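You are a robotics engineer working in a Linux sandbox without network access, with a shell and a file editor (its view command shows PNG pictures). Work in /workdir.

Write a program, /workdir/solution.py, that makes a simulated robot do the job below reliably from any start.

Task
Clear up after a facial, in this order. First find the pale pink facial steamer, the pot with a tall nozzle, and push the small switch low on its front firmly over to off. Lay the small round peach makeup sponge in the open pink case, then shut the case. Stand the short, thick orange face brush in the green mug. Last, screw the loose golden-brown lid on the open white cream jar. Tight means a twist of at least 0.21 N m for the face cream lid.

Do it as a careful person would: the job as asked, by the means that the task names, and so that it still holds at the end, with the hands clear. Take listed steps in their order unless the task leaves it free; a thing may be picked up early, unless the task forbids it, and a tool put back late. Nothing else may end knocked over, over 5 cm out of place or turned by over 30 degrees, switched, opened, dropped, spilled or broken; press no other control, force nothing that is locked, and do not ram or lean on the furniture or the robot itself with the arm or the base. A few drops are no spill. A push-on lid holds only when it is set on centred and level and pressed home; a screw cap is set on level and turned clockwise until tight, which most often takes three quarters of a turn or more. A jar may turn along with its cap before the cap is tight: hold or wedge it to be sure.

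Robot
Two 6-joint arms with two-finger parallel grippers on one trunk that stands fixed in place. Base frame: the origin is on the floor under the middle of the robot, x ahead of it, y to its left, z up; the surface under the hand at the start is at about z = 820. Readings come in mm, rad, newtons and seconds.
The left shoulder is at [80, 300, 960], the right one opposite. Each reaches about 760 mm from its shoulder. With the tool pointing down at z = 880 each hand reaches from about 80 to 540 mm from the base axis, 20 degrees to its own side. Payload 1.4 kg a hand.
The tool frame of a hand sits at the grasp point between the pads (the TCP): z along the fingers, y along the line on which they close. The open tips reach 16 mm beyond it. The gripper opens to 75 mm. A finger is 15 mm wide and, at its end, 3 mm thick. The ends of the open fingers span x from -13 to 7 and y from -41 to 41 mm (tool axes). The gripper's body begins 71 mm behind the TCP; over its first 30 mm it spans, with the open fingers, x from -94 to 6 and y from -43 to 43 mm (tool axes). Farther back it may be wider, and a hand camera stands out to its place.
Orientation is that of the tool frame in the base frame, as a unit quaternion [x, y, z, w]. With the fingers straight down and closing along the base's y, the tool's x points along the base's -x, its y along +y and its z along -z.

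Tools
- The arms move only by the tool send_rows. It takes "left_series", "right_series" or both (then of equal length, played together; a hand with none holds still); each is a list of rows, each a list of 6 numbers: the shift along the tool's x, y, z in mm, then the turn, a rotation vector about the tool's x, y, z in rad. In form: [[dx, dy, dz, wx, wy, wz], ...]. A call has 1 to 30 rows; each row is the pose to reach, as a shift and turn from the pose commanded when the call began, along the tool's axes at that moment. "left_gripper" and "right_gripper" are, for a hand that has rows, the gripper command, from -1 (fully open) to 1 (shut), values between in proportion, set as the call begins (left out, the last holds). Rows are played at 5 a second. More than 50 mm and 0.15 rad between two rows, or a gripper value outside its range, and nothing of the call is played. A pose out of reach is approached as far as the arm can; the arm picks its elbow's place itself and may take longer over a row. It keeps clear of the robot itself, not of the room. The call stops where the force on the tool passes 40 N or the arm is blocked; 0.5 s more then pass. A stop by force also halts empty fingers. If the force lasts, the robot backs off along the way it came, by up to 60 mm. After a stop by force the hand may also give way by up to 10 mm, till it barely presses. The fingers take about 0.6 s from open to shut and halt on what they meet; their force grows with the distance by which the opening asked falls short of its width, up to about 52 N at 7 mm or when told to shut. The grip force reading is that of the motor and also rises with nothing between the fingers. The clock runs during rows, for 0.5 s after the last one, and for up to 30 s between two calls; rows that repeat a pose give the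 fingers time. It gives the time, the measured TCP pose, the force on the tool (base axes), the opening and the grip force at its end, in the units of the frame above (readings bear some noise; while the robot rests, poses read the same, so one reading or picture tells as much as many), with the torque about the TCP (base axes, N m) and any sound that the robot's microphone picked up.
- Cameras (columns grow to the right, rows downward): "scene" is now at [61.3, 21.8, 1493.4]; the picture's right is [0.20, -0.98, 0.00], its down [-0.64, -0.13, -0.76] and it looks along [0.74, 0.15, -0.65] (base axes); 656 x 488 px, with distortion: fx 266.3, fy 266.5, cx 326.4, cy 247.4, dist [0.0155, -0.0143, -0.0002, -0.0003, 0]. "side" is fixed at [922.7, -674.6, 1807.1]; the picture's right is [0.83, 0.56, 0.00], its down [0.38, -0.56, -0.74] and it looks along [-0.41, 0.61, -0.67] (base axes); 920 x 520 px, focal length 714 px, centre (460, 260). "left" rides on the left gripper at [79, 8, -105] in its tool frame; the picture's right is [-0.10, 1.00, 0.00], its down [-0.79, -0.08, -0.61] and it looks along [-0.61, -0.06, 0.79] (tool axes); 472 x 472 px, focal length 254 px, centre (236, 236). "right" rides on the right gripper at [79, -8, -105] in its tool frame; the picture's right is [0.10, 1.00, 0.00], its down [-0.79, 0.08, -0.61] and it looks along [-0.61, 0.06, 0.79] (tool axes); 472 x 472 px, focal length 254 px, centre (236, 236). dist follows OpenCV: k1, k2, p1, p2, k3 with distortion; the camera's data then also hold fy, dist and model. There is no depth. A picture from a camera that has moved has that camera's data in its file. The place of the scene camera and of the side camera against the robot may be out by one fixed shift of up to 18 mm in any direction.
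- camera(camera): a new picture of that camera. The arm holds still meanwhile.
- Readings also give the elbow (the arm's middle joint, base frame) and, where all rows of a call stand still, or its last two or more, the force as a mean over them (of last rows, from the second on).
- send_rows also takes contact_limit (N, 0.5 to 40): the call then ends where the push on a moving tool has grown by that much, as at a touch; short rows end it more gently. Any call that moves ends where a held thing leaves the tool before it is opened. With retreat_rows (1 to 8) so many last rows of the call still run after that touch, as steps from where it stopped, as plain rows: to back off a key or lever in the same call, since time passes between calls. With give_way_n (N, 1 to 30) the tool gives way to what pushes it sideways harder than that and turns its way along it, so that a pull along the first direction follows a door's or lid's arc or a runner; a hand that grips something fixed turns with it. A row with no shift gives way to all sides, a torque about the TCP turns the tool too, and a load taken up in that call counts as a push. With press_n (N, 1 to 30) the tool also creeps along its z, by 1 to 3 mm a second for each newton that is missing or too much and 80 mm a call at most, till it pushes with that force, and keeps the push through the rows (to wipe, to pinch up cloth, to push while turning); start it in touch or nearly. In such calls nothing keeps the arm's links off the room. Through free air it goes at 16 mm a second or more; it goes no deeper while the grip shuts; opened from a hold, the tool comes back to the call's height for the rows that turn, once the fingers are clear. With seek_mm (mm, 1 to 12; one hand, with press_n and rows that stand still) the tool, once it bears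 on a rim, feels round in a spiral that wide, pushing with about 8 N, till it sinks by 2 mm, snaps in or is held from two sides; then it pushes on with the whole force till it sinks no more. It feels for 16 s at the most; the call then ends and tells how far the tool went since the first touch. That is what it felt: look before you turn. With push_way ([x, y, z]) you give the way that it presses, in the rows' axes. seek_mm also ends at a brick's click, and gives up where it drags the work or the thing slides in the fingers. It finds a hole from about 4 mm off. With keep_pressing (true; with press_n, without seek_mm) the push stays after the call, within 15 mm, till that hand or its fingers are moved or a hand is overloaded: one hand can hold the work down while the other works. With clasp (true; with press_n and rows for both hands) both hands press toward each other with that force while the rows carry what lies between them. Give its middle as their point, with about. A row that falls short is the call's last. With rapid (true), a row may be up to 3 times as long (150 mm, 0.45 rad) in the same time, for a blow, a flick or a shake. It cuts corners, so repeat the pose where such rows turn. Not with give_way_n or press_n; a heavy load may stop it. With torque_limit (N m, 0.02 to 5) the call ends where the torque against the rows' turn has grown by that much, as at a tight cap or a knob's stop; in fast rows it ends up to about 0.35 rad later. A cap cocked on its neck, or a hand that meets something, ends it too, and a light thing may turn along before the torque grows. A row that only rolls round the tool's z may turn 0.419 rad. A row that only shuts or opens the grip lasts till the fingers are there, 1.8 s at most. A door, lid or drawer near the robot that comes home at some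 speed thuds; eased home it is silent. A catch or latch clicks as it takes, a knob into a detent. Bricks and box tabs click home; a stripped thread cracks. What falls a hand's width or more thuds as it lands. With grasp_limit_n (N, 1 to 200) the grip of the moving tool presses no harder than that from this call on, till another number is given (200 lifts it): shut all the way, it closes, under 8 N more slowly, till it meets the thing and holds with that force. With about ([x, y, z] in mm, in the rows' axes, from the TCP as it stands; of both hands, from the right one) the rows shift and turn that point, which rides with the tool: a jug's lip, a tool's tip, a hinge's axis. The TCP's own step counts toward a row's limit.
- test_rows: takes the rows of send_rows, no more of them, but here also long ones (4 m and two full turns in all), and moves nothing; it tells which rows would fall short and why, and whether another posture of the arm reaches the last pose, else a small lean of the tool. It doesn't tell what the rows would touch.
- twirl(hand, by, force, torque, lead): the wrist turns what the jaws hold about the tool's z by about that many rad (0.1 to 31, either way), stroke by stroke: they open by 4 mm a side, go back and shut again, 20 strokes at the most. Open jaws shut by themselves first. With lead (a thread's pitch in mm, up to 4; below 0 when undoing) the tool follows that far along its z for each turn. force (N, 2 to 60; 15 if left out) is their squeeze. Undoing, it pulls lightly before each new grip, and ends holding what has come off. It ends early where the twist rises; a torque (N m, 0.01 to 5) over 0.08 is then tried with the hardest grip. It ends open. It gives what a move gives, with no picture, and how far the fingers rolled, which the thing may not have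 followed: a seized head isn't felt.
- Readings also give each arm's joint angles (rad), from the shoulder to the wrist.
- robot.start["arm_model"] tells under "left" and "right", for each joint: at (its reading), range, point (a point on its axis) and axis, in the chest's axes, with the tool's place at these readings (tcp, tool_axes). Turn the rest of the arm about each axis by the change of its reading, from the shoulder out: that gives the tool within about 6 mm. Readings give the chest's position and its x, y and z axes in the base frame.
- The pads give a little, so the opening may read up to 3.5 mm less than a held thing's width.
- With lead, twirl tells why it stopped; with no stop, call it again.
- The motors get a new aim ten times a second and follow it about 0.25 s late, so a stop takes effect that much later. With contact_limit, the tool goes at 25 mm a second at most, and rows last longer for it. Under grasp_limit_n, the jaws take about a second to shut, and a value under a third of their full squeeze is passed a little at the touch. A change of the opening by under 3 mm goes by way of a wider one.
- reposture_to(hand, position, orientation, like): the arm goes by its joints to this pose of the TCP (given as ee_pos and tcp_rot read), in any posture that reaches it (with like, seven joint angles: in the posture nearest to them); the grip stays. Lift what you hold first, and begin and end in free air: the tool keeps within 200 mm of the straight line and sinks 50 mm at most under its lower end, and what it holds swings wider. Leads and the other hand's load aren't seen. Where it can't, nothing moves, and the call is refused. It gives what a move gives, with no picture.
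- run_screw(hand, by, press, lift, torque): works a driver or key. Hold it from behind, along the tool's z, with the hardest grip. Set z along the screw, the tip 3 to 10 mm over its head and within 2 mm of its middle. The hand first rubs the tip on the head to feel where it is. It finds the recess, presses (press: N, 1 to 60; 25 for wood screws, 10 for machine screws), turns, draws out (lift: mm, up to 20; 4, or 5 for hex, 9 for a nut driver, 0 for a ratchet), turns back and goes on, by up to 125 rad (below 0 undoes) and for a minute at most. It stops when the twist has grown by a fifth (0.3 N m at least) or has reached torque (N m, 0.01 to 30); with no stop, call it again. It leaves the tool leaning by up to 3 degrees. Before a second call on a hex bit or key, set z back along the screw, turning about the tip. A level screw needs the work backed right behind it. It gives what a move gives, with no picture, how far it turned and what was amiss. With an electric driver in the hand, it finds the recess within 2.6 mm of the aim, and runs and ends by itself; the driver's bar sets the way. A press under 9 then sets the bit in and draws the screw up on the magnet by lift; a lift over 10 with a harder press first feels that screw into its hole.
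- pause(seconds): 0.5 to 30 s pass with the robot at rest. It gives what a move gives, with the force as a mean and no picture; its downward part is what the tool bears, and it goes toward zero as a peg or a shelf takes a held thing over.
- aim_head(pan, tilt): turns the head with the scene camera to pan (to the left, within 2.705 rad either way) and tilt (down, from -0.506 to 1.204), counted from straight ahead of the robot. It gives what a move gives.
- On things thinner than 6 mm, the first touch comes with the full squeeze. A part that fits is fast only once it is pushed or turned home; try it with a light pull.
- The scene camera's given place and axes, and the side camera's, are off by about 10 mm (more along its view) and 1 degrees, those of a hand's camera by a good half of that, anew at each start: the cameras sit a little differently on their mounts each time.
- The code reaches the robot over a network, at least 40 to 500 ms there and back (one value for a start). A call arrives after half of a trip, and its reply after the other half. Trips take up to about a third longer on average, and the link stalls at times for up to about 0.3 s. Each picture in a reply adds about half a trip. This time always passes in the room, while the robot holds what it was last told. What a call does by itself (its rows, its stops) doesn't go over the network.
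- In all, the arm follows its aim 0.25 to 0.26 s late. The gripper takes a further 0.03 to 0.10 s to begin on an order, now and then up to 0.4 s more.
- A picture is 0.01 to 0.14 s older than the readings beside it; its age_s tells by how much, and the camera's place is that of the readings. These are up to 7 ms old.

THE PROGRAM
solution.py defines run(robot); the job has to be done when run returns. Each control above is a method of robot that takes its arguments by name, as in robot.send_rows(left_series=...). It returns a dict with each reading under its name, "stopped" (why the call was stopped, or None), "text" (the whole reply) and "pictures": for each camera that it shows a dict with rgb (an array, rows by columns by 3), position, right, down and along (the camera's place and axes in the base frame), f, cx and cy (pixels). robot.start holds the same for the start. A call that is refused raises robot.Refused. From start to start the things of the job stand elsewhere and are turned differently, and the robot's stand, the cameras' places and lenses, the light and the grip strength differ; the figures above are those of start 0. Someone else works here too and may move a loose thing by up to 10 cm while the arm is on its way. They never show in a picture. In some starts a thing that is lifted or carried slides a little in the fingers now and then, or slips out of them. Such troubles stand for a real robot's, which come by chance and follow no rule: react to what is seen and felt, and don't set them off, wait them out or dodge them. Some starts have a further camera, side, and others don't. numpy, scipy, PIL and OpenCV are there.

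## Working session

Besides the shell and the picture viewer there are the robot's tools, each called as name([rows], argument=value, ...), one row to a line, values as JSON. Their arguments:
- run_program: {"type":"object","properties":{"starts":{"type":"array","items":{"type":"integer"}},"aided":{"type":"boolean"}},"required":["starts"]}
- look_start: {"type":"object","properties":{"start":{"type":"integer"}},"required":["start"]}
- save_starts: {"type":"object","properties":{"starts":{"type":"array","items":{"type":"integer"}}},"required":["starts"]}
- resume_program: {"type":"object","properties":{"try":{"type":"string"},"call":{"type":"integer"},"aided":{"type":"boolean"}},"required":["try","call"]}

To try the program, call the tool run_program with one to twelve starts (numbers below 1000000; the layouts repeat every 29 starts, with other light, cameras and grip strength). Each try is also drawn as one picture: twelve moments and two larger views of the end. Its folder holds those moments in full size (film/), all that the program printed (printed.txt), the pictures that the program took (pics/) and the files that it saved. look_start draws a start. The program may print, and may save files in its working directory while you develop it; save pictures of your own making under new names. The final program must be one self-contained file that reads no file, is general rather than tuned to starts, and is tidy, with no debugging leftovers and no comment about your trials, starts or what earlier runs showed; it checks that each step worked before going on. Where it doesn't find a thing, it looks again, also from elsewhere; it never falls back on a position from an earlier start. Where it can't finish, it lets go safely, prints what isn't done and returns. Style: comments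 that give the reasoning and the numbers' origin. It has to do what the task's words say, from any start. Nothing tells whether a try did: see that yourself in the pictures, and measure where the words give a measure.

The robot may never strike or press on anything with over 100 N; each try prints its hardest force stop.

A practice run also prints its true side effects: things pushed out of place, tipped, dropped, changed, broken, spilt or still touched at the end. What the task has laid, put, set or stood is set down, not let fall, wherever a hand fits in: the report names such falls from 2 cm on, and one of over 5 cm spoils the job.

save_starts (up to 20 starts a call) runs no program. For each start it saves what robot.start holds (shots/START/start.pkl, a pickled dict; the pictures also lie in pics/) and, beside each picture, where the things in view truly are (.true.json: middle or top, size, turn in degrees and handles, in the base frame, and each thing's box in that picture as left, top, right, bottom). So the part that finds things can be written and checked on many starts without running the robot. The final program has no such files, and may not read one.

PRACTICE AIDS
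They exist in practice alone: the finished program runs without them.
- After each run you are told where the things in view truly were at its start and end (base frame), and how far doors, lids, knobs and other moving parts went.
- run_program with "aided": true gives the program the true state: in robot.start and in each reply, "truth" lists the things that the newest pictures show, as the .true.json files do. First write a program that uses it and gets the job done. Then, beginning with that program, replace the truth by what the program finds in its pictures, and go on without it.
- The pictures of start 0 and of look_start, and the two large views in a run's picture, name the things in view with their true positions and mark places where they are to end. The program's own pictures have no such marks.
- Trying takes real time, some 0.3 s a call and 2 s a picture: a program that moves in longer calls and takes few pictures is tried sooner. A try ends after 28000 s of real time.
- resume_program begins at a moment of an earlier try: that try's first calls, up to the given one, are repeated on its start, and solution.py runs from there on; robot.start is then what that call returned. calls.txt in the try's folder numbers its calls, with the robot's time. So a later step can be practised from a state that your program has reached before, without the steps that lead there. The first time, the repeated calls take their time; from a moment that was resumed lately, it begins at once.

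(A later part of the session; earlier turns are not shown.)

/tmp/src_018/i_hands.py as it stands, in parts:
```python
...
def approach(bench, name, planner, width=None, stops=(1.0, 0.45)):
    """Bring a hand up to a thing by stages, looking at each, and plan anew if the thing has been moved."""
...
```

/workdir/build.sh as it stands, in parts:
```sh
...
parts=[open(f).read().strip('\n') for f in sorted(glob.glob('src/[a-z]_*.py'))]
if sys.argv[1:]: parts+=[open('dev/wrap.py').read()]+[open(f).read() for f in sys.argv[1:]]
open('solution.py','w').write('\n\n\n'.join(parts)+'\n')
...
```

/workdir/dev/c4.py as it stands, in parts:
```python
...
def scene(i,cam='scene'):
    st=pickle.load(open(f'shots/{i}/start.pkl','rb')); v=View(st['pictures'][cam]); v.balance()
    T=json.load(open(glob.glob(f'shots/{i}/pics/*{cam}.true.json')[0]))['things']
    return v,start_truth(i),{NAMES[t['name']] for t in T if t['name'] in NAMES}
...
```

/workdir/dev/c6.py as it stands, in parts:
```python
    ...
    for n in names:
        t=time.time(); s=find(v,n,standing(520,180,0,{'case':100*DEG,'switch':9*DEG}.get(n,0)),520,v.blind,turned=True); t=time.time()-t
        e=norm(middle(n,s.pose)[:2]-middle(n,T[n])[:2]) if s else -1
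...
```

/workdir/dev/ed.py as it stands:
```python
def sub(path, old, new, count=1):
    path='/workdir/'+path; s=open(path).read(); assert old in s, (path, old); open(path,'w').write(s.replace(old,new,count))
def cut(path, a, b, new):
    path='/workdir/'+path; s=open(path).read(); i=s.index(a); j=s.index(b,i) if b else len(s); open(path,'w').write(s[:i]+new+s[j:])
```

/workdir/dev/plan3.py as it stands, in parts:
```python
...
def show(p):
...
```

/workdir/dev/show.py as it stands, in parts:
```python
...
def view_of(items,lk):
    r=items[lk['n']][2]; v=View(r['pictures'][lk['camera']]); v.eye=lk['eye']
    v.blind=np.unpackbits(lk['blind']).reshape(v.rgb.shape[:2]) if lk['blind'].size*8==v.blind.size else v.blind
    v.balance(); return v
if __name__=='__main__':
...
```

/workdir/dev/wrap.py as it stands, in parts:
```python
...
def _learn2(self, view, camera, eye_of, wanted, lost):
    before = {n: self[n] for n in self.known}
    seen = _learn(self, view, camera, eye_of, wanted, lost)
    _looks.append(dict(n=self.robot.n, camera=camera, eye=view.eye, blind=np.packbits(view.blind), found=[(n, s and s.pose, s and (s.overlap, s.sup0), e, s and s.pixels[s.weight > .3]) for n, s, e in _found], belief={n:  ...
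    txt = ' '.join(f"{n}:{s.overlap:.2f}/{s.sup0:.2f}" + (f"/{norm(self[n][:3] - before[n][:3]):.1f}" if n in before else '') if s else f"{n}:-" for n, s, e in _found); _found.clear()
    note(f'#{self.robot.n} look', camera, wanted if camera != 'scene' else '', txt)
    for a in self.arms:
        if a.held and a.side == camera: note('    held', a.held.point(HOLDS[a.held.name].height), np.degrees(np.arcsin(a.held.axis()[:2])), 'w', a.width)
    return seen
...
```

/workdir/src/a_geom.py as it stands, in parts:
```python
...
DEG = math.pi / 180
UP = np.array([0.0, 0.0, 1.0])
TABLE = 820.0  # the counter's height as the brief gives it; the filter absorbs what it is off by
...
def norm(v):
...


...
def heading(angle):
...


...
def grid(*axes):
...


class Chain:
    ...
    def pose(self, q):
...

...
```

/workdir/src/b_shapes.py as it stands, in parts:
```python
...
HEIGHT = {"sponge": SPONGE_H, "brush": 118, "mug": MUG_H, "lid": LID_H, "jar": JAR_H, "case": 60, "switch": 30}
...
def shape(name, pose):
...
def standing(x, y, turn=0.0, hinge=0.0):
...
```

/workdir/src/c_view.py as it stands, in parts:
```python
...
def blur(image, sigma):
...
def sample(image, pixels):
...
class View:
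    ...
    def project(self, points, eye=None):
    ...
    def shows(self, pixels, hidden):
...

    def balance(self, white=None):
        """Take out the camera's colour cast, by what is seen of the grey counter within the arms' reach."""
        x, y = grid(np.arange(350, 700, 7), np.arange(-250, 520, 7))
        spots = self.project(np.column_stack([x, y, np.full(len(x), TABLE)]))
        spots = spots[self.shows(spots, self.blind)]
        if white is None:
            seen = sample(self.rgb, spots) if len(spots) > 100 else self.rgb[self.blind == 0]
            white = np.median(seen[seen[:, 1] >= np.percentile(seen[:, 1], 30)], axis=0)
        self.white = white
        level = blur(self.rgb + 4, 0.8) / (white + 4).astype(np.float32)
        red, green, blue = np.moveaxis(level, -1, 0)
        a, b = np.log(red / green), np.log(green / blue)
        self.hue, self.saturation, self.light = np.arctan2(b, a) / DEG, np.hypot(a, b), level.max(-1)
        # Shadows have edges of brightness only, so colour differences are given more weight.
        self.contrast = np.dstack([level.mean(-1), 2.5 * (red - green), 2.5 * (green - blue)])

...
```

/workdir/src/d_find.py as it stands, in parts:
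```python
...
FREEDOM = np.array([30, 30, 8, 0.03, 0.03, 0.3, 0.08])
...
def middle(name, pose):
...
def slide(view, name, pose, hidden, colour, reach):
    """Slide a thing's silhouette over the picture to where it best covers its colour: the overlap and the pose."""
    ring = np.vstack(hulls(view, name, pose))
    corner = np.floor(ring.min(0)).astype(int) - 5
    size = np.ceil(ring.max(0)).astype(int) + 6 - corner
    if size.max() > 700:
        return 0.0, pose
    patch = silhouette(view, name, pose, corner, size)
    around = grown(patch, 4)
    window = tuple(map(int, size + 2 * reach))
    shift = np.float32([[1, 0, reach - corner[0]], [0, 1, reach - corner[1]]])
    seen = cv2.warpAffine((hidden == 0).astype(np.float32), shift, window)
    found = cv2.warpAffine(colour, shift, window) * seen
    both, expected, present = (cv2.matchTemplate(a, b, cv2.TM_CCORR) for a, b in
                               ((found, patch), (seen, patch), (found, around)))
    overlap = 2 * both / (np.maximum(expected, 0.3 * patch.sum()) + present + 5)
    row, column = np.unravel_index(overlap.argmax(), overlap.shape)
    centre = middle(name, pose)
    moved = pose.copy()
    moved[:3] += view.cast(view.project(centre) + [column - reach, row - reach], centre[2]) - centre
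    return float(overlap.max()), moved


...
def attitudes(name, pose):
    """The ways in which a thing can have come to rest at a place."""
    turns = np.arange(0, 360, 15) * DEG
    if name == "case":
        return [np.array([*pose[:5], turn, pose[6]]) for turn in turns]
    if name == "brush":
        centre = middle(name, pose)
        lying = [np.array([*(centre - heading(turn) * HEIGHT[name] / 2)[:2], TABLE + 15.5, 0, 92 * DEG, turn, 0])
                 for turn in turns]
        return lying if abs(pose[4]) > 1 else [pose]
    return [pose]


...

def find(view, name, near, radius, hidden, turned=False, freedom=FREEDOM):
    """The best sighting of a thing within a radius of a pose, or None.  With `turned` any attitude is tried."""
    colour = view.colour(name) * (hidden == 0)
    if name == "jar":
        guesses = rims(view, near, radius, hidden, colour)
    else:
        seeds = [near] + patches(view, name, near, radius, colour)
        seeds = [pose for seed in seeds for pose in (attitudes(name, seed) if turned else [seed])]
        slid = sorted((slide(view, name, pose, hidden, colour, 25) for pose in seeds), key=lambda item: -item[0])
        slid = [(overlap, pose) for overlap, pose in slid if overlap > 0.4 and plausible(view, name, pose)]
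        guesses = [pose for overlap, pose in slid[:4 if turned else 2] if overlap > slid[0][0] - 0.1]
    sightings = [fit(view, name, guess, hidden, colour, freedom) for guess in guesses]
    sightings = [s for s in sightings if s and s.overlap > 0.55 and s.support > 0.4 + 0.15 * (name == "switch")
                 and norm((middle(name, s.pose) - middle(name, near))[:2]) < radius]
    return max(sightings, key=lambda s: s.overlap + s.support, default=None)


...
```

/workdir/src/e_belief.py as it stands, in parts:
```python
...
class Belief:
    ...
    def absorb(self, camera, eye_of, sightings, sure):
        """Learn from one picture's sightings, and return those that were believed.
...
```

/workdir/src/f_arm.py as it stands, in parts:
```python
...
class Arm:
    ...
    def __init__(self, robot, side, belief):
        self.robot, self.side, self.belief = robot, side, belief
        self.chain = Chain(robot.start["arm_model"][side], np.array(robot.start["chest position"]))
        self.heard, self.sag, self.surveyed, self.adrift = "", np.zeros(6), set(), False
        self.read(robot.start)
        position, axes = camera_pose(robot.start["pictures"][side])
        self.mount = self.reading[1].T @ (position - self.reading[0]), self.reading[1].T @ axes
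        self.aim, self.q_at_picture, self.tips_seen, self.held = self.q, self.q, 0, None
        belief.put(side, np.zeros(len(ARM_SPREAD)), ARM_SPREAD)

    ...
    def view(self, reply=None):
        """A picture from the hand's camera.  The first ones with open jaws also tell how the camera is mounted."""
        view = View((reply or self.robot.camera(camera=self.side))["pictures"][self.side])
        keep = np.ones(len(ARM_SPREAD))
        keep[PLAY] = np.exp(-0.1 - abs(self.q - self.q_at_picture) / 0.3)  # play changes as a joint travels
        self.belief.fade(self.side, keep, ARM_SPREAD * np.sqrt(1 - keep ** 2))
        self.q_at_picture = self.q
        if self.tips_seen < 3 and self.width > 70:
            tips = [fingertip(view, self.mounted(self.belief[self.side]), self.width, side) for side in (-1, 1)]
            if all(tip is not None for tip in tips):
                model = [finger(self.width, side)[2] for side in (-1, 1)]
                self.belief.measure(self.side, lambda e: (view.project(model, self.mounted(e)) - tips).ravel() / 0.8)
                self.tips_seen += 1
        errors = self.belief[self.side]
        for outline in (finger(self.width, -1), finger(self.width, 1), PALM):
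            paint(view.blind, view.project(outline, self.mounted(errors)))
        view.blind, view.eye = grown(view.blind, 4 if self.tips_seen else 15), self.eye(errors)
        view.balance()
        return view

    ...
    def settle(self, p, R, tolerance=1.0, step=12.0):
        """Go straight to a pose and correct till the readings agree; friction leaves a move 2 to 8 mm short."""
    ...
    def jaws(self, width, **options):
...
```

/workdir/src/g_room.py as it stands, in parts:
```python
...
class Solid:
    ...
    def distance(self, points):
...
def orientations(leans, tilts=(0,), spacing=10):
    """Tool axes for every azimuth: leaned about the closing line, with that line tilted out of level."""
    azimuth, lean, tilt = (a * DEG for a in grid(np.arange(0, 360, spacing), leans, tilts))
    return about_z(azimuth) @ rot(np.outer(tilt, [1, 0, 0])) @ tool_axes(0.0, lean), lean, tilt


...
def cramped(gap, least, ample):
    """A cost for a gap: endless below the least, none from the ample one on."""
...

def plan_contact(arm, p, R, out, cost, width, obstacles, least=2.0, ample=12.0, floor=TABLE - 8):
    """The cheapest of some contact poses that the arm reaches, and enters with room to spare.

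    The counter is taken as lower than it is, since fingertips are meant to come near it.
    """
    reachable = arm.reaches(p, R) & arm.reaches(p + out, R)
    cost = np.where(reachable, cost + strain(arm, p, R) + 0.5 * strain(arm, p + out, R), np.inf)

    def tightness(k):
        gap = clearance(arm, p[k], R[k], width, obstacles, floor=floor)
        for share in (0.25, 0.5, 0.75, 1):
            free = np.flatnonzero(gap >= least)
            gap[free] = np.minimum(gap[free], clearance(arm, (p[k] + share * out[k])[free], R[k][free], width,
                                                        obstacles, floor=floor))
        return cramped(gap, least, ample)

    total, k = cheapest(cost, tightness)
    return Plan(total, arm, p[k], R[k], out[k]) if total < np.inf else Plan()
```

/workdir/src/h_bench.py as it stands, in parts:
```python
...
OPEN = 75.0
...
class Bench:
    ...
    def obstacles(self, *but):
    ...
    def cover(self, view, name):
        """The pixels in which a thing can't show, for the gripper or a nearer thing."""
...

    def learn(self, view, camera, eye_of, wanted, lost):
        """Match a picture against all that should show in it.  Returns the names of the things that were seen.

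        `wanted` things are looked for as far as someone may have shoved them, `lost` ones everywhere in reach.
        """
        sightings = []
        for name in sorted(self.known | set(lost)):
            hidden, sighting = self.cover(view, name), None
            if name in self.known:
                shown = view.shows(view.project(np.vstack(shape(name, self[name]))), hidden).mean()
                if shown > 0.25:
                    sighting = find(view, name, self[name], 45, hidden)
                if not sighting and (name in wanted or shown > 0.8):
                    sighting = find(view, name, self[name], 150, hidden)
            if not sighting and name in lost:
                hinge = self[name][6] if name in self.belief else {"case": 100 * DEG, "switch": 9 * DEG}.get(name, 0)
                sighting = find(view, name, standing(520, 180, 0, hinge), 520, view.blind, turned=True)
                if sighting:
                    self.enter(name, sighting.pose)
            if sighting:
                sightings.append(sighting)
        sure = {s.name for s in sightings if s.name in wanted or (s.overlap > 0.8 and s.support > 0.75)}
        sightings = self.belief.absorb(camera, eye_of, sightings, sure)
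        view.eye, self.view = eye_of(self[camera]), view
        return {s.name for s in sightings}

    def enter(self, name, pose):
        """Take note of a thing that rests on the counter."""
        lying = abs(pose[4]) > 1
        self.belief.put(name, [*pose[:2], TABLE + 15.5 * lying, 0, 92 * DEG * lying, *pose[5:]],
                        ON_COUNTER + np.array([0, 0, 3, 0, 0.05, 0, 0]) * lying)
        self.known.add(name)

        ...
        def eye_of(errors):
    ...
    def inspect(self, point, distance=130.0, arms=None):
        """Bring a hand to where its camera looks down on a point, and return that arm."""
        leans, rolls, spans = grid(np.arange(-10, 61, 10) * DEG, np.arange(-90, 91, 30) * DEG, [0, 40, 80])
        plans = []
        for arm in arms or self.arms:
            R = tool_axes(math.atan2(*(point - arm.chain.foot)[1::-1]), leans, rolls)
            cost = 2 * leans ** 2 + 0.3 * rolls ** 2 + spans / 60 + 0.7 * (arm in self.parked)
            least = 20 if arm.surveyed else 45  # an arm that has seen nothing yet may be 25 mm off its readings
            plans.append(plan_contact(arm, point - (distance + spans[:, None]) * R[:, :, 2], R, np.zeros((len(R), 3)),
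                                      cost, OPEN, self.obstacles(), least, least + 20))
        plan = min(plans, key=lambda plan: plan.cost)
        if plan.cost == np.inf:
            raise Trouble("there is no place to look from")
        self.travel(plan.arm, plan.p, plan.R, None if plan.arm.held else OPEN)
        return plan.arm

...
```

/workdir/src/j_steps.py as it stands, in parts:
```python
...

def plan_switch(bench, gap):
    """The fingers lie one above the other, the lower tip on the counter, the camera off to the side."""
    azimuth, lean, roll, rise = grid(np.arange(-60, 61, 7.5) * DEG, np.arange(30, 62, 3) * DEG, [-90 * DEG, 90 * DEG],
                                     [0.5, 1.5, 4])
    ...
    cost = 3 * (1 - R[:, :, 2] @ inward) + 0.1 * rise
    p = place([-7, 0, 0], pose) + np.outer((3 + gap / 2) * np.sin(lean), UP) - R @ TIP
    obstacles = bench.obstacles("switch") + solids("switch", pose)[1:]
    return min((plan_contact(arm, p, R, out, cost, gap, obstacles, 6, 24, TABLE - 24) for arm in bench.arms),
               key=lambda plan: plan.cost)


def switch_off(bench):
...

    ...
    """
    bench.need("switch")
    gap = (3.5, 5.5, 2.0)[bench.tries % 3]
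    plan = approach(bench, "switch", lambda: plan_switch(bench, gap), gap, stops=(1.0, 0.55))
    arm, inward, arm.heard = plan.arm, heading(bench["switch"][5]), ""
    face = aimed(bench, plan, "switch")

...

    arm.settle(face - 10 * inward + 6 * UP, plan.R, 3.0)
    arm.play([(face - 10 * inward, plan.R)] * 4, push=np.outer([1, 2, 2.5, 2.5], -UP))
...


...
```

```bash
cd /workdir && python3 - <<'E'
import sys; sys.path.insert(0,'dev')
from ed import *
cut('src/c_view.py','    def balance','        red, green, blue','''    def balance(self, tints):
        """Take out the camera's colour cast, by what is seen of the grey counter within the arms' reach.

        The cast stays the same from picture to picture, so the median of the camera's `tints` so far is used.
        """
        x, y = grid(np.arange(350, 700, 7), np.arange(-250, 520, 7))
        spots = self.project(np.column_stack([x, y, np.full(len(x), TABLE)]))
        spots = spots[self.shows(spots, self.blind)]
        seen = 4 + (sample(self.rgb, spots) if len(spots) > 100 else self.rgb[self.blind == 0])
        seen = seen[seen[:, 1] >= np.percentile(seen[:, 1], 30)]
        fair = seen[seen.max(1) < max(255, np.percentile(seen.max(1), 3))]  # a burnt-out pixel has lost its tint
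        tints.append(np.median(fair / fair[:, 1:2], axis=0) if len(fair) > 20 else np.ones(3))
        level = (self.rgb + 4) / (np.median(tints, axis=0) * np.median(seen[:, 1])).astype(np.float32)
        level = blur(np.where(self.rgb > 252, level.max(-1, keepdims=True), level), 0.8)
''')
sub('src/f_arm.py','view.balance()','view.balance(self.tints)')
sub('src/f_arm.py','''self.tips_seen, self.held = self.q, self.q, 0, None''','''self.tips_seen, self.tints, self.held = self.q, self.q, 0, [], None''')
sub('src/h_bench.py','view.balance()','view.balance([])')
sub('src/g_room.py','''floor=TABLE - 8):
    """The cheapest of some contact poses that the arm reaches, and enters with room to spare.
''','''floor=TABLE - 8, target=None):
    """The cheapest of some contact poses that the arm reaches, enters with room to spare, and sees on its way in.
''')
sub('src/g_room.py','''        return cramped(gap, least, ample)
''','''        eye, seen = p[k] + out[k] + R[k] @ arm.mount[0], p[k] if target is None else target
        sight = eye + np.linspace(0.15, 0.8, 8)[:, None, None] * (seen - eye)
        free = np.min([np.full(len(k), 20)] + [solid.distance(sight).min(0) for solid in obstacles
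                                              if norm((solid.foot - seen)[..., :2]).min() > 45], axis=0)
        return cramped(gap, least, ample) + 3 * np.clip(1 - free / 20, 0, 1)
''')
sub('src/h_bench.py','cost, OPEN, self.obstacles(), least, least + 20))','cost, OPEN, self.obstacles(), least, least + 20, target=point))')
cut('src/j_steps.py','def plan_switch','    azimuth, lean','''def plan_switch(bench, height):
    """The fingers lie one above the other, the lower tip on the counter and the upper one at a height."""
''')
sub('src/j_steps.py','np.outer((3 + gap / 2) * np.sin(lean), UP)','height / 2 * UP')
sub('src/j_steps.py','cost, gap, obstacles, 6, 24','cost, 8, obstacles, 6, 24')
cut('src/j_steps.py','    gap = (3.5','    arm, inward','''    height = (8.3, 7.3, 9.3)[bench.tries % 3]
    plan = approach(bench, "switch", lambda: plan_switch(bench, height), 12, stops=(1.0, 0.55))
''')
sub('src/j_steps.py','''    arm.settle(face - 10 * inward + 6 * UP''','''    arm.jaws(height / abs(plan.R[2, 1]) - 6)  # each fingertip is 3 mm thick
    arm.settle(face - 10 * inward + 6 * UP''')
sub('dev/c4.py','v.balance()','v.balance([])')
sub('dev/show.py','v.balance(); return v','v.balance(list(lk.get("tints",[]))); return v')
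sub('dev/wrap.py',"_looks.append(dict(n=self.robot.n,","_looks.append(dict(n=self.robot.n, tints=sum([a.tints[:-1] for a in self.arms if a.side == camera], []),")
sub('dev/plan3.py','3.5)','8.3)')
E
./build.sh dev/full.py; python3 dev/c6.py switch,sponge,case,lid,jar; python3 dev/plan3.py | cut -c1-40 | paste - - - 
```

```text
switch ok 58 t 0.03 overlap [0.66 0.77 0.83] support [0.72 0.79 0.87] err [17. 28. 44.]
   miss [] hidden 0
   false []
sponge ok 56 t 0.02 overlap [0.72 0.93 0.94] support [0.89 1.   1.  ] err [15. 24. 37.]
   miss [] hidden 0
   false [(29, 'V', 206, 0.69, 0.51), (44, 'V', 205, 0.68, 0.46)]
case ok 58 t 0.28 overlap [0.81 0.97 0.98] support [0.48 0.87 0.95] err [12. 23. 30.]
   miss [] hidden 0
   false []
lid ok 58 t 0.02 overlap [0.9  0.92 0.94] support [1. 1. 1.] err [13. 19. 32.]
   miss [] hidden 0
   false []
jar ok 47 t 1.16 overlap [0.62 0.71 0.81] support [0.62 0.71 0.81] err [14. 23. 30.]
   miss [5, 13, 18, 24, 25, 29, 34, 47, 53, 54] hidden 0
   false [(42, 'V', 339, np.float64(0.59), 0.59)]
 0 sw 0.7l l60 r-85 az -7 gap 27 floor 0	 1 sw 2.3l l54 r-93 az -22 gap 17 floor 	 2 sw 2.9l l39 r-83 az -7 gap 17 floor 1
 3 sw 0.7l l60 r-81 az -7 gap 27 floor 0	 4 sw 2.0l l36 r76 az -22 gap 30 floor 1	 5 sw 0.8l l57 r82 az -15 gap 33 floor 0
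 6 sw 1.0l l51 r87 az -7 gap 23 floor 0.	 7 sw 0.7l l60 r-85 az -7 gap 27 floor 0	 8 sw 0.9l l60 r77 az -22 gap 25 floor 0
 9 sw 0.7l l60 r-85 az -7 gap 27 floor 0	10 sw 1.9l l42 r-93 az -22 gap 28 floor 	11 sw 1.1l l45 r-75 az 0 gap 21 floor 1.
12 sw 0.7l l60 r-85 az -7 gap 27 floor 0	13 sw 1.9l l39 r-90 az -15 gap 26 floor 	14 sw 1.5l l45 r71 az -30 gap 23 floor 1
15 sw 3.5l l51 r61 az -38 gap 13 floor 0	16 sw 0.8l l60 r-90 az -15 gap 39 floor 	17 sw 1.1l l48 r90 az -7 gap 27 floor 1.
18 sw 1.0l l51 r-84 az -7 gap 27 floor 0	19 sw 0.7l l60 r-85 az -7 gap 27 floor 0	20 sw 1.6l l45 r70 az -30 gap 23 floor 1
21 sw 1.3l l45 r-77 az 0 gap 21 floor 1.	22 sw 0.7l l60 r-85 az -7 gap 27 floor 0	23 sw 1.5l l45 r84 az -15 gap 26 floor 1
24 sw 0.7l l60 r85 az -7 gap 29 floor 0.	25 sw 1.6l l45 r-67 az 15 gap 20 floor 1	26 sw 0.7l l60 r-84 az -7 gap 27 floor 0
27 sw 0.7l l60 r87 az -7 gap 29 floor 0.	28 sw 0.7l l60 r-86 az -7 gap 27 floor 0	
```

```bash
cd /workdir && python3 - <<'E'
import sys; sys.path.insert(0,'dev')
from ed import *
cut('src/h_bench.py','    def learn(','    def enter','''    def spot(self, view, name, wanted):
        """A sighting of a thing at its known place, or as far from it as someone may have shoved it."""
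        hidden = self.cover(view, name)
        shown = view.shows(view.project(np.vstack(shape(name, self[name]))), hidden).mean()
        sighting = find(view, name, self[name], 45, hidden) if shown > 0.25 else None
        if (wanted or shown > 0.8) and merit(sighting) < 1.5:
            other = find(view, name, self[name], 150, hidden, turned=wanted, support=0.6)
            if merit(other) > merit(sighting) + 0.1:
                sighting = other
                if norm(other.pose[3:6] - self[name][3:6]) > 0.6:
                    self.enter(name, other.pose)
        return sighting

    def learn(self, view, camera, eye_of, wanted, lost):
        """Match a picture against all that should show in it.  Returns the names of the things that were seen.

        `lost` things are looked for everywhere, and with each failed try a poorer match will do.
        """
        sightings = [self.spot(view, name, name in wanted) for name in sorted(self.known)]
        for name in lost:
            hinge = self[name][6] if name in self.belief else {"case": 100 * DEG, "switch": 9 * DEG}.get(name, 0)
            sightings.append(find(view, name, standing(520, 180, 0, hinge), 520, view.blind, turned=True,
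                                  support=0.7 - 0.05 * self.tries))
            if sightings[-1]:
                self.enter(name, sightings[-1].pose)
        sightings = [s for s in sightings if s]
        sure = {s.name for s in sightings if s.name in wanted or merit(s) > 1.6}
        sightings = self.belief.absorb(camera, eye_of, sightings, sure)
        view.eye, self.view = eye_of(self[camera]), view
        return {s.name for s in sightings}

''')
sub('src/d_find.py','turned=False, freedom=FREEDOM):','turned=False, freedom=FREEDOM, support=0.4):')
sub('src/d_find.py','s.support > 0.4 + 0.15 * (name == "switch")','s.support > support')
sub('src/d_find.py','key=lambda s: s.overlap + s.support, default=None)','key=merit, default=None)')
sub('src/d_find.py','''def find(view''','''def merit(sighting):
    """From 0 to 2.  A lying brush can look like a standing one, which is the likelier."""
    return sighting.overlap + sighting.support - 0.1 * (abs(sighting.pose[4]) > 1) if sighting else 0.0


def find(view''')
cut('src/d_find.py','''        centre = middle(name, pose)
        lying''','''    return [pose]
''','''        centre = middle(name, pose)
        return [standing(*centre[:2])] + [
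            np.array([*(centre - heading(turn) * HEIGHT[name] / 2)[:2], TABLE + 15.5, 0, 92 * DEG, turn, 0])
            for turn in turns]
''')
sub('src/d_find.py','''slid[:4 if turned else 2] if overlap > slid[0][0] - 0.1]''','''slid[:4 if turned else 2] + [item for item in slid if item[1][4] < 1][:1]
                   if overlap > slid[0][0] - 0.1]''')
E
./build.sh dev/full.py; sed -i 's/turned=True); t=time/turned=True,support=.7); t=time/' dev/c6.py; python3 dev/c6.py brush,mug
```

```text
brush ok 28 t 0.06 overlap [0.78 0.82 0.84] support [0.7 1.  1. ] err [17. 36. 59.]
   miss [0, 6, 7, 9, 11, 14, 15, 16, 17, 19, 20, 22, 24, 26, 28, 29, 35, 36, 38, 40, 43, 44, 45, 46, 48, 49, 51, 53, 55, 57] hidden 0
   false []
mug ok 7 t 0.02 overlap [0.88 0.89 0.93] support [0.73 0.73 0.75] err [18. 24. 28.]
   miss [0, 1, 2, 3, 6, 7, 9, 10, 11, 12, 13, 14, 15, 17, 18, 19, 20, 21, 22, 23, 24, 26, 27, 28, 29, 30, 31, 32, 35, 36, 37, 38, 39, 40, 41, 42, 44, 45, 46, 47, 49, 50, 51, 52, 53, 54, 55, 56, 57] hidden 2
   false []
```

run_program(starts=[1,7,8,9,10,11], aided=true)

```text
start 1: the program ran to its end; ended at 74 s after 43 calls; force stops 0; side effects: none; picture: runs/020_start1/film.png
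truly, at the start (base frame, mm): steamer switch middle [776.0, 115.0, 836.0], turned to 9.0 degrees (shut -9.0, open 9.0); makeup sponge middle [660.0, -20.0, 834.0]; travel soap case top [669.0, -133.0, 823.0], turned 63.0 degrees; travel soap case lid middle [633.0, -114.0, 892.0], turned to 100.0 degrees (shut 0.0, open 140.0); silicone face brush middle [629.0, 193.0, 879.0], turned -152.0 degrees; face cream jar middle [473.0, 139.0, 843.0], turned -84.0 degrees; tooth mug middle [451.0, 370.0, 869.0], turned -99.0 degrees; electric toothbrush middle [469.0, -430.0, 840.0], turned -90.0 degrees; mouthwash bottle middle [500.0, -500.0, 904.0], turned -90.0 degrees; electric toothbrush middle [479.0, -545.0, 840.0], turned -90.0 degrees; nail polish cap middle [700.0, -250.0, 858.0], turned -90.0 degrees; nail polish bottle middle [700.0, -250.0, 837.0], turned -90.0 degrees; middle bench drawer middle [610.0, -201.0, 669.0], slid to 0.0 (shut 0.0, open 400.0); travel soap case middle [669.0, -133.0, 838.0], turned 63.0 degrees; face cream lid middle [520.0, 40.0, 826.0], turned -90.0 degrees; hand soap bottle middle [570.0, -600.0, 886.0], turned -90.0 degrees
truly, at the end (base frame, mm): steamer switch middle [778.0, 114.0, 836.0], turned to -9.0 degrees (shut -9.0, open 9.0); makeup sponge middle [660.0, -20.0, 834.0]; travel soap case top [669.0, -133.0, 823.0], turned 63.0 degrees; travel soap case lid middle [633.0, -114.0, 892.0], turned to 100.0 degrees (shut 0.0, open 140.0); silicone face brush middle [629.0, 193.0, 879.0], turned -152.0 degrees; face cream jar middle [473.0, 139.0, 843.0], turned -84.0 degrees; face cream lid middle [520.0, 40.0, 826.0], turned -90.0 degrees; steamer nozzle middle [909.0, 109.0, 1056.0], turned to -0.0 degrees (shut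 0.0, open 45.0); folded glasses middle [700.0, 370.0, 841.0], turned -85.0 degrees; comb middle [815.0, 260.0, 822.0], turned -82.0 degrees; facial steamer middle [867.0, 109.0, 927.0], turned -90.0 degrees; tooth mug middle [451.0, 370.0, 869.0], turned -99.0 degrees; UV start key middle [892.0, 255.0, 865.0], slid to -0.0 (shut 0.0, open 3.0); jade bangle middle [805.0, 390.0, 825.0], turned -90.0 degrees; travel soap case middle [669.0, -133.0, 838.0], turned 63.0 degrees; UV steriliser lid middle [974.0, 305.0, 898.0], turned to -0.0 degrees (shut 0.0, open 100.0)
truly, parts that move: steamer switch turns from -9 (shut) to 9 (open) degrees: 9 at the start, -9 to 9 on the way, -9 at the end; travel soap case lid turns from 0 (shut) to 140 (open) degrees: 100 at the start, 100 to 100 on the way, 100 at the end; middle bench drawer slides from 0 (shut) to 400 (open) mm: 0 at the start, 0 to 0 on the way, 0 at the end; left bench drawer slides from 0 (shut) to 400 (open) mm: 0 at the start, 0 to 0 on the way, 0 at the end; UV start key slides from 0 (shut) to 3 (open) mm: -0 at the start, -0 to -0 on the way, -0 at the end; steamer nozzle turns from 0 (shut) to 45 (open) degrees: -0 at the start, -0 to -0 on the way, -0 at the end; UV steriliser lid turns from 0 (shut) to 100 (open) degrees: -0 at the start, -0 to -0 on the way, -0 at the end
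! 33 there is no way to get a hand at the sponge
! 35 there is no way to get a hand at the sponge
! 37 there is no way to get a hand at the sponge
! 39 there is no way to get a hand at the sponge
! 41 there is no way to get a hand at the sponge
Not done: lay the sponge in the case; shut the case; stand the brush in the mug; screw the lid tight on the jar.  Stopped because there is no way to get a hand at the sponge.

start 7: the program ran to its end; ended at 376 s after 188 calls; force stops 0; side effects: none; picture: runs/020_start7/film.png
truly, at the start (base frame, mm): steamer switch middle [726.0, 165.0, 836.0], turned to 9.0 degrees (shut -9.0, open 9.0); makeup sponge middle [610.0, 30.0, 834.0]; travel soap case top [474.0, -99.0, 823.0], turned -147.0 degrees; travel soap case lid middle [496.0, -133.0, 892.0], turned to 100.0 degrees (shut 0.0, open 140.0); silicone face brush middle [455.0, 345.0, 879.0], turned -66.0 degrees; face cream jar middle [493.0, 219.0, 843.0], turned -172.0 degrees; electric toothbrush middle [419.0, -380.0, 840.0], turned -90.0 degrees; mouthwash bottle middle [450.0, -450.0, 904.0], turned -90.0 degrees; tooth mug middle [428.0, 472.0, 869.0], turned -172.0 degrees; electric toothbrush middle [429.0, -495.0, 840.0], turned -90.0 degrees; travel soap case middle [474.0, -99.0, 838.0], turned -147.0 degrees; nail polish cap middle [650.0, -200.0, 858.0], turned -90.0 degrees; face cream lid middle [470.0, 90.0, 826.0], turned -90.0 degrees; nail polish bottle middle [650.0, -200.0, 837.0], turned -90.0 degrees; hand soap bottle middle [520.0, -550.0, 886.0], turned -90.0 degrees; hand soap pump middle [509.0, -550.0, 975.0], slid to -0.0 (shut 0.0, open 12.0)
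truly, at the end (base frame, mm): steamer switch middle [726.0, 165.0, 836.0], turned to -9.0 degrees (shut -9.0, open 9.0); makeup sponge middle [470.0, -93.0, 838.0]; travel soap case top [470.0, -90.0, 823.0], turned -148.0 degrees; travel soap case lid middle [469.0, -89.0, 859.0], turned to -0.0 degrees (shut 0.0, open 140.0); silicone face brush middle [445.0, 475.0, 883.0], turned -25.0 degrees; face cream jar middle [491.0, 221.0, 843.0], turned 149.0 degrees; face cream lid middle [491.0, 221.0, 864.0], turned 75.0 degrees; tooth mug middle [429.0, 472.0, 869.0], turned -172.0 degrees; folded glasses middle [650.0, 420.0, 841.0], turned -85.0 degrees; left bench drawer middle [560.0, 396.0, 669.0], slid to 0.0 (shut 0.0, open 400.0); comb middle [765.0, 310.0, 822.0], turned -82.0 degrees; travel soap case middle [470.0, -90.0, 838.0], turned -148.0 degrees; facial steamer middle [814.0, 160.0, 927.0], turned -90.0 degrees; jade bangle middle [755.0, 440.0, 825.0], turned -90.0 degrees; mouthwash bottle middle [450.0, -450.0, 904.0], turned -90.0 degrees; steamer nozzle middle [856.0, 160.0, 1056.0], turned to -0.0 degrees (shut 0.0, open 45.0)
truly, parts that move: steamer switch turns from -9 (shut) to 9 (open) degrees: 9 at the start, -9 to 9 on the way, -9 at the end; travel soap case lid turns from 0 (shut) to 140 (open) degrees: 100 at the start, -0 to 100 on the way, -0 at the end; hand soap pump slides from 0 (shut) to 12 (open) mm: -0 at the start, -0 to -0 on the way, -0 at the end; left bench drawer slides from 0 (shut) to 400 (open) mm: 0 at the start, 0 to 0 on the way, 0 at the end; middle bench drawer slides from 0 (shut) to 400 (open) mm: 0 at the start, 0 to 0 on the way, 0 at the end; steamer nozzle turns from 0 (shut) to 45 (open) degrees: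 -0 at the start, -0 to -0 on the way, -0 at the end; UV start key slides from 0 (shut) to 3 (open) mm: -0 at the start, -0 to -0 on the way, -0 at the end; toothbrush key slides from 0 (shut) to 3 (open) mm: 0.3 at the start, 0.3 to 0.3 on the way, 0.3 at the end
All done.

start 8: the program ran to its end; ended at 277 s after 158 calls; force stops 0; side effects: none; picture: runs/020_start8/film.png
truly, at the start (base frame, mm): steamer switch middle [776.0, 215.0, 836.0], turned to 9.0 degrees (shut -9.0, open 9.0); makeup sponge middle [660.0, 80.0, 834.0]; travel soap case top [430.0, -5.0, 823.0], turned -155.0 degrees; travel soap case lid middle [447.0, -42.0, 892.0], turned to 100.0 degrees (shut 0.0, open 140.0); silicone face brush middle [552.0, 237.0, 879.0], turned -144.0 degrees; mint mug top [573.0, 490.0, 824.0], turned -165.0 degrees; face cream jar middle [440.0, 338.0, 843.0], turned 1.0 degrees; mouthwash bottle middle [500.0, -400.0, 904.0], turned -90.0 degrees; electric toothbrush middle [469.0, -330.0, 840.0], turned -90.0 degrees; mouthwash cap middle [500.0, -400.0, 982.0], turned -90.0 degrees; electric toothbrush middle [479.0, -445.0, 840.0], turned -90.0 degrees; face cream lid middle [520.0, 140.0, 826.0], turned -90.0 degrees; tooth mug middle [558.0, 486.0, 869.0], turned -165.0 degrees; hand soap bottle middle [570.0, -500.0, 886.0], turned -90.0 degrees; travel soap case middle [430.0, -5.0, 838.0], turned -155.0 degrees; toothbrush middle [500.0, -601.0, 827.0], turned -90.0 degrees
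truly, at the end (base frame, mm): steamer switch middle [777.0, 215.0, 836.0], turned to -9.0 degrees (shut -9.0, open 9.0); makeup sponge middle [426.0, 0.0, 838.0]; travel soap case top [427.0, 1.0, 823.0], turned -156.0 degrees; travel soap case lid middle [427.0, 1.0, 859.0], turned to -0.0 degrees (shut 0.0, open 140.0); silicone face brush middle [569.0, 490.0, 883.0], turned -114.0 degrees; face cream jar middle [437.0, 346.0, 843.0], turned -39.0 degrees; face cream lid middle [437.0, 346.0, 864.0], turned 86.0 degrees; tooth mug middle [558.0, 486.0, 869.0], turned -165.0 degrees; folded glasses middle [700.0, 470.0, 841.0], turned -85.0 degrees; left bench drawer middle [610.0, 446.0, 669.0], slid to 0.0 (shut 0.0, open 400.0); travel soap case middle [427.0, 1.0, 838.0], turned -156.0 degrees; comb middle [815.0, 360.0, 822.0], turned -82.0 degrees; jade bangle middle [805.0, 490.0, 825.0], turned -90.0 degrees; water jug middle [732.0, 636.0, 895.0], turned -120.0 degrees
truly, parts that move: steamer switch turns from -9 (shut) to 9 (open) degrees: 9 at the start, -9 to 9 on the way, -9 at the end; travel soap case lid turns from 0 (shut) to 140 (open) degrees: 100 at the start, 0 to 100 on the way, -0 at the end; left bench drawer slides from 0 (shut) to 400 (open) mm: 0 at the start, 0 to 0 on the way, 0 at the end; ultrasonic start key slides from 0 (shut) to 3 (open) mm: -0 at the start, -0 to -0 on the way, -0 at the end; steamer nozzle turns from 0 (shut) to 45 (open) degrees: -0 at the start, -0 to -0 on the way, -0 at the end; middle bench drawer slides from 0 (shut) to 400 (open) mm: 0 at the start, 0 to 0 on the way, 0 at the end; UV start key slides from 0 (shut) to 3 (open) mm: -0 at the start, -0 to -0 on the way, -0 at the end; UV steriliser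 lid turns from 0 (shut) to 100 (open) degrees: -0 at the start, -0 to -0 on the way, -0 at the end
All done.

start 9: the program ran to its end; ended at 349 s after 194 calls; force stops 0; side effects: none; picture: runs/020_start9/film.png
truly, at the start (base frame, mm): steamer switch middle [726.0, 165.0, 836.0], turned to 9.0 degrees (shut -9.0, open 9.0); makeup sponge middle [610.0, 30.0, 834.0]; travel soap case top [373.0, -110.0, 823.0], turned -97.0 degrees; travel soap case lid middle [413.0, -115.0, 892.0], turned to 100.0 degrees (shut 0.0, open 140.0); silicone face brush middle [542.0, 327.0, 879.0], turned -180.0 degrees; mint mug top [453.0, 549.0, 824.0], turned -144.0 degrees; face cream jar middle [465.0, 213.0, 843.0], turned 151.0 degrees; electric toothbrush middle [419.0, -380.0, 840.0], turned -90.0 degrees; mouthwash bottle middle [450.0, -450.0, 904.0], turned -90.0 degrees; mouthwash cap middle [450.0, -450.0, 982.0], turned -90.0 degrees; travel soap case middle [373.0, -110.0, 838.0], turned -97.0 degrees; electric toothbrush middle [429.0, -495.0, 840.0], turned -90.0 degrees; face cream lid middle [470.0, 90.0, 826.0], turned -90.0 degrees; tooth mug middle [440.0, 540.0, 869.0], turned -144.0 degrees; nail polish cap middle [650.0, -200.0, 858.0], turned -90.0 degrees; folded glasses middle [650.0, 420.0, 841.0], turned -85.0 degrees
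truly, at the end (base frame, mm): steamer switch middle [726.0, 165.0, 836.0], turned to -9.0 degrees (shut -9.0, open 9.0); makeup sponge middle [373.0, -114.0, 838.0]; travel soap case top [370.0, -110.0, 823.0], turned -98.0 degrees; travel soap case lid middle [370.0, -110.0, 859.0], turned to -0.0 degrees (shut 0.0, open 140.0); silicone face brush middle [452.0, 551.0, 883.0], turned -137.0 degrees; mint mug top [453.0, 549.0, 824.0], turned -144.0 degrees; face cream jar middle [461.0, 231.0, 843.0], turned 47.0 degrees; face cream lid middle [461.0, 231.0, 864.0], turned 15.0 degrees; folded glasses middle [650.0, 420.0, 841.0], turned -85.0 degrees; left bench drawer middle [560.0, 396.0, 669.0], slid to 0.0 (shut 0.0, open 400.0); tooth mug middle [440.0, 540.0, 869.0], turned -144.0 degrees; comb middle [765.0, 310.0, 822.0], turned -82.0 degrees; travel soap case middle [370.0, -110.0, 838.0], turned -98.0 degrees; jade bangle middle [755.0, 440.0, 825.0], turned -90.0 degrees; facial steamer middle [814.0, 160.0, 927.0], turned -90.0 degrees; mouthwash cap middle [450.0, -450.0, 982.0], turned -90.0 degrees
truly, parts that move: steamer switch turns from -9 (shut) to 9 (open) degrees: 9 at the start, -9 to 9 on the way, -9 at the end; travel soap case lid turns from 0 (shut) to 140 (open) degrees: 100 at the start, -0 to 100 on the way, -0 at the end; hand soap pump slides from 0 (shut) to 12 (open) mm: -0 at the start, -0 to -0 on the way, -0 at the end; left bench drawer slides from 0 (shut) to 400 (open) mm: 0 at the start, 0 to 0 on the way, 0 at the end; UV start key slides from 0 (shut) to 3 (open) mm: -0 at the start, -0 to -0 on the way, -0 at the end; middle bench drawer slides from 0 (shut) to 400 (open) mm: 0 at the start, 0 to 0 on the way, 0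 at the end; steamer nozzle turns from 0 (shut) to 45 (open) degrees: -0 at the start, -0 to -0 on the way, -0 at the end; UV steriliser lid turns from 0 (shut) to 100 (open) degrees: -0 at the start, -0 to -0 on the way, -0 at the end
! 173 the jar turns along at 0.20 N m
All done.

start 10: the program ran to its end; ended at 152 s after 74 calls; force stops 0; side effects: none; picture: runs/020_start10/film.png
truly, at the start (base frame, mm): steamer switch middle [726.0, 115.0, 836.0], turned to 9.0 degrees (shut -9.0, open 9.0); makeup sponge middle [610.0, -20.0, 834.0]; travel soap case top [464.0, -162.0, 823.0], turned 140.0 degrees; travel soap case lid middle [438.0, -193.0, 892.0], turned to 100.0 degrees (shut 0.0, open 140.0); silicone face brush middle [606.0, 203.0, 879.0], turned -67.0 degrees; mint mug top [527.0, 525.0, 824.0], turned -98.0 degrees; face cream jar middle [480.0, 249.0, 843.0], turned -70.0 degrees; electric toothbrush middle [419.0, -430.0, 840.0], turned -90.0 degrees; travel soap case middle [464.0, -162.0, 838.0], turned 140.0 degrees; mouthwash bottle middle [450.0, -500.0, 904.0], turned -90.0 degrees; mouthwash cap middle [450.0, -500.0, 982.0], turned -90.0 degrees; tooth mug middle [525.0, 510.0, 869.0], turned -98.0 degrees; folded glasses middle [650.0, 370.0, 841.0], turned -85.0 degrees; nail polish cap middle [650.0, -250.0, 858.0], turned -90.0 degrees; nail polish bottle middle [650.0, -250.0, 837.0], turned -90.0 degrees; electric toothbrush middle [429.0, -545.0, 840.0], turned -90.0 degrees
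truly, at the end (base frame, mm): steamer switch middle [726.0, 115.0, 836.0], turned to -9.0 degrees (shut -9.0, open 9.0); makeup sponge middle [462.0, -165.0, 838.0]; travel soap case top [464.0, -162.0, 823.0], turned 140.0 degrees; travel soap case lid middle [438.0, -193.0, 892.0], turned to 100.0 degrees (shut 0.0, open 140.0); silicone face brush middle [606.0, 203.0, 879.0], turned -67.0 degrees; mint mug top [527.0, 525.0, 824.0], turned -98.0 degrees; face cream jar middle [480.0, 249.0, 843.0], turned -70.0 degrees; mouthwash cap middle [450.0, -500.0, 982.0], turned -90.0 degrees; mouthwash bottle middle [450.0, -500.0, 904.0], turned -90.0 degrees; toothbrush middle [450.0, -701.0, 827.0], turned -90.0 degrees; electric toothbrush middle [429.0, -545.0, 840.0], turned -90.0 degrees
truly, parts that move: steamer switch turns from -9 (shut) to 9 (open) degrees: 9 at the start, -9 to 9 on the way, -9 at the end; travel soap case lid turns from 0 (shut) to 140 (open) degrees: 100 at the start, 100 to 100 on the way, 100 at the end; middle bench drawer slides from 0 (shut) to 400 (open) mm: 0 at the start, 0 to 0 on the way, 0 at the end; left bench drawer slides from 0 (shut) to 400 (open) mm: 0 at the start, 0 to 0 on the way, 0 at the end; ultrasonic start key slides from 0 (shut) to 3 (open) mm: -0 at the start, -0 to -0 on the way, -0 at the end; UV start key slides from 0 (shut) to 3 (open) mm: -0 at the start, -0 to -0 on the way, -0 at the end; steamer nozzle turns from 0 (shut) to 45 (open) degrees: -0 at the start, -0 to -0 on the way, -0 at the end; UV steriliser lid turns from 0 (shut) to 100 (open) degrees: -0 at the start, -0 to -0 on the way, -0 at the end
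! 66 the sponge is not where it was expected
! 74 there is no way to get a hand at the sponge
! 74 there is no way to get a hand at the sponge
! 74 there is no way to get a hand at the sponge
! 74 there is no way to get a hand at the sponge
Not done: lay the sponge in the case; shut the case; stand the brush in the mug; screw the lid tight on the jar.  Stopped because there is no way to get a hand at the sponge.

start 11: the program ran to its end; ended at 370 s after 215 calls; force stops 0; side effects: none; picture: runs/020_start11/film.png
truly, at the start (base frame, mm): steamer switch middle [676.0, 165.0, 836.0], turned to 9.0 degrees (shut -9.0, open 9.0); makeup sponge middle [560.0, 30.0, 834.0]; travel soap case top [371.0, -161.0, 823.0], turned 51.0 degrees; travel soap case lid middle [339.0, -136.0, 892.0], turned to 100.0 degrees (shut 0.0, open 140.0); silicone face brush middle [468.0, 337.0, 879.0], turned -132.0 degrees; mint mug top [453.0, 460.0, 824.0], turned 131.0 degrees; face cream jar middle [533.0, 227.0, 843.0], turned 148.0 degrees; electric toothbrush middle [369.0, -380.0, 840.0], turned -90.0 degrees; mouthwash bottle middle [400.0, -450.0, 904.0], turned -90.0 degrees; travel soap case middle [371.0, -161.0, 838.0], turned 51.0 degrees; mouthwash cap middle [400.0, -450.0, 982.0], turned -90.0 degrees; electric toothbrush middle [379.0, -495.0, 840.0], turned -90.0 degrees; tooth mug middle [443.0, 472.0, 869.0], turned 131.0 degrees; nail polish cap middle [600.0, -200.0, 858.0], turned -90.0 degrees; nail polish bottle middle [600.0, -200.0, 837.0], turned -90.0 degrees; face cream lid middle [420.0, 90.0, 826.0], turned -90.0 degrees
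truly, at the end (base frame, mm): steamer switch middle [677.0, 165.0, 836.0], turned to -9.0 degrees (shut -9.0, open 9.0); makeup sponge middle [374.0, -162.0, 838.0]; travel soap case top [374.0, -163.0, 823.0], turned 51.0 degrees; travel soap case lid middle [375.0, -163.0, 859.0], turned to -0.0 degrees (shut 0.0, open 140.0); silicone face brush middle [456.0, 464.0, 883.0], turned -81.0 degrees; mint mug top [453.0, 460.0, 824.0], turned 131.0 degrees; face cream jar middle [531.0, 233.0, 843.0], turned 87.0 degrees; face cream lid middle [531.0, 233.0, 864.0], turned 54.0 degrees; folded glasses middle [600.0, 420.0, 841.0], turned -85.0 degrees; comb middle [715.0, 310.0, 822.0], turned -82.0 degrees; tooth mug middle [443.0, 472.0, 869.0], turned 131.0 degrees; facial steamer middle [765.0, 160.0, 927.0], turned -90.0 degrees; UV start key middle [792.0, 305.0, 865.0], slid to -0.0 (shut 0.0, open 3.0); jade bangle middle [705.0, 440.0, 825.0], turned -90.0 degrees; left bench drawer middle [510.0, 396.0, 669.0], slid to 0.0 (shut 0.0, open 400.0); mouthwash cap middle [400.0, -450.0, 982.0], turned -90.0 degrees
truly, parts that move: steamer switch turns from -9 (shut) to 9 (open) degrees: 9 at the start, -9 to 9 on the way, -9 at the end; travel soap case lid turns from 0 (shut) to 140 (open) degrees: 100 at the start, -0 to 100 on the way, -0 at the end; hand soap pump slides from 0 (shut) to 12 (open) mm: -0 at the start, -0 to -0 on the way, -0 at the end; left bench drawer slides from 0 (shut) to 400 (open) mm: 0 at the start, 0 to 0 on the way, 0 at the end; UV start key slides from 0 (shut) to 3 (open) mm: -0 at the start, -0 to -0 on the way, -0 at the end; steamer nozzle turns from 0 (shut) to 45 (open) degrees: -0 at the start, -0 to -0 on the way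, -0 at the end; middle bench drawer slides from 0 (shut) to 400 (open) mm: 0 at the start, 0 to 0 on the way, 0 at the end; toothbrush key slides from 0 (shut) to 3 (open) mm: 0.3 at the start, 0.3 to 0.3 on the way, 0.3 at the end
All done.
```

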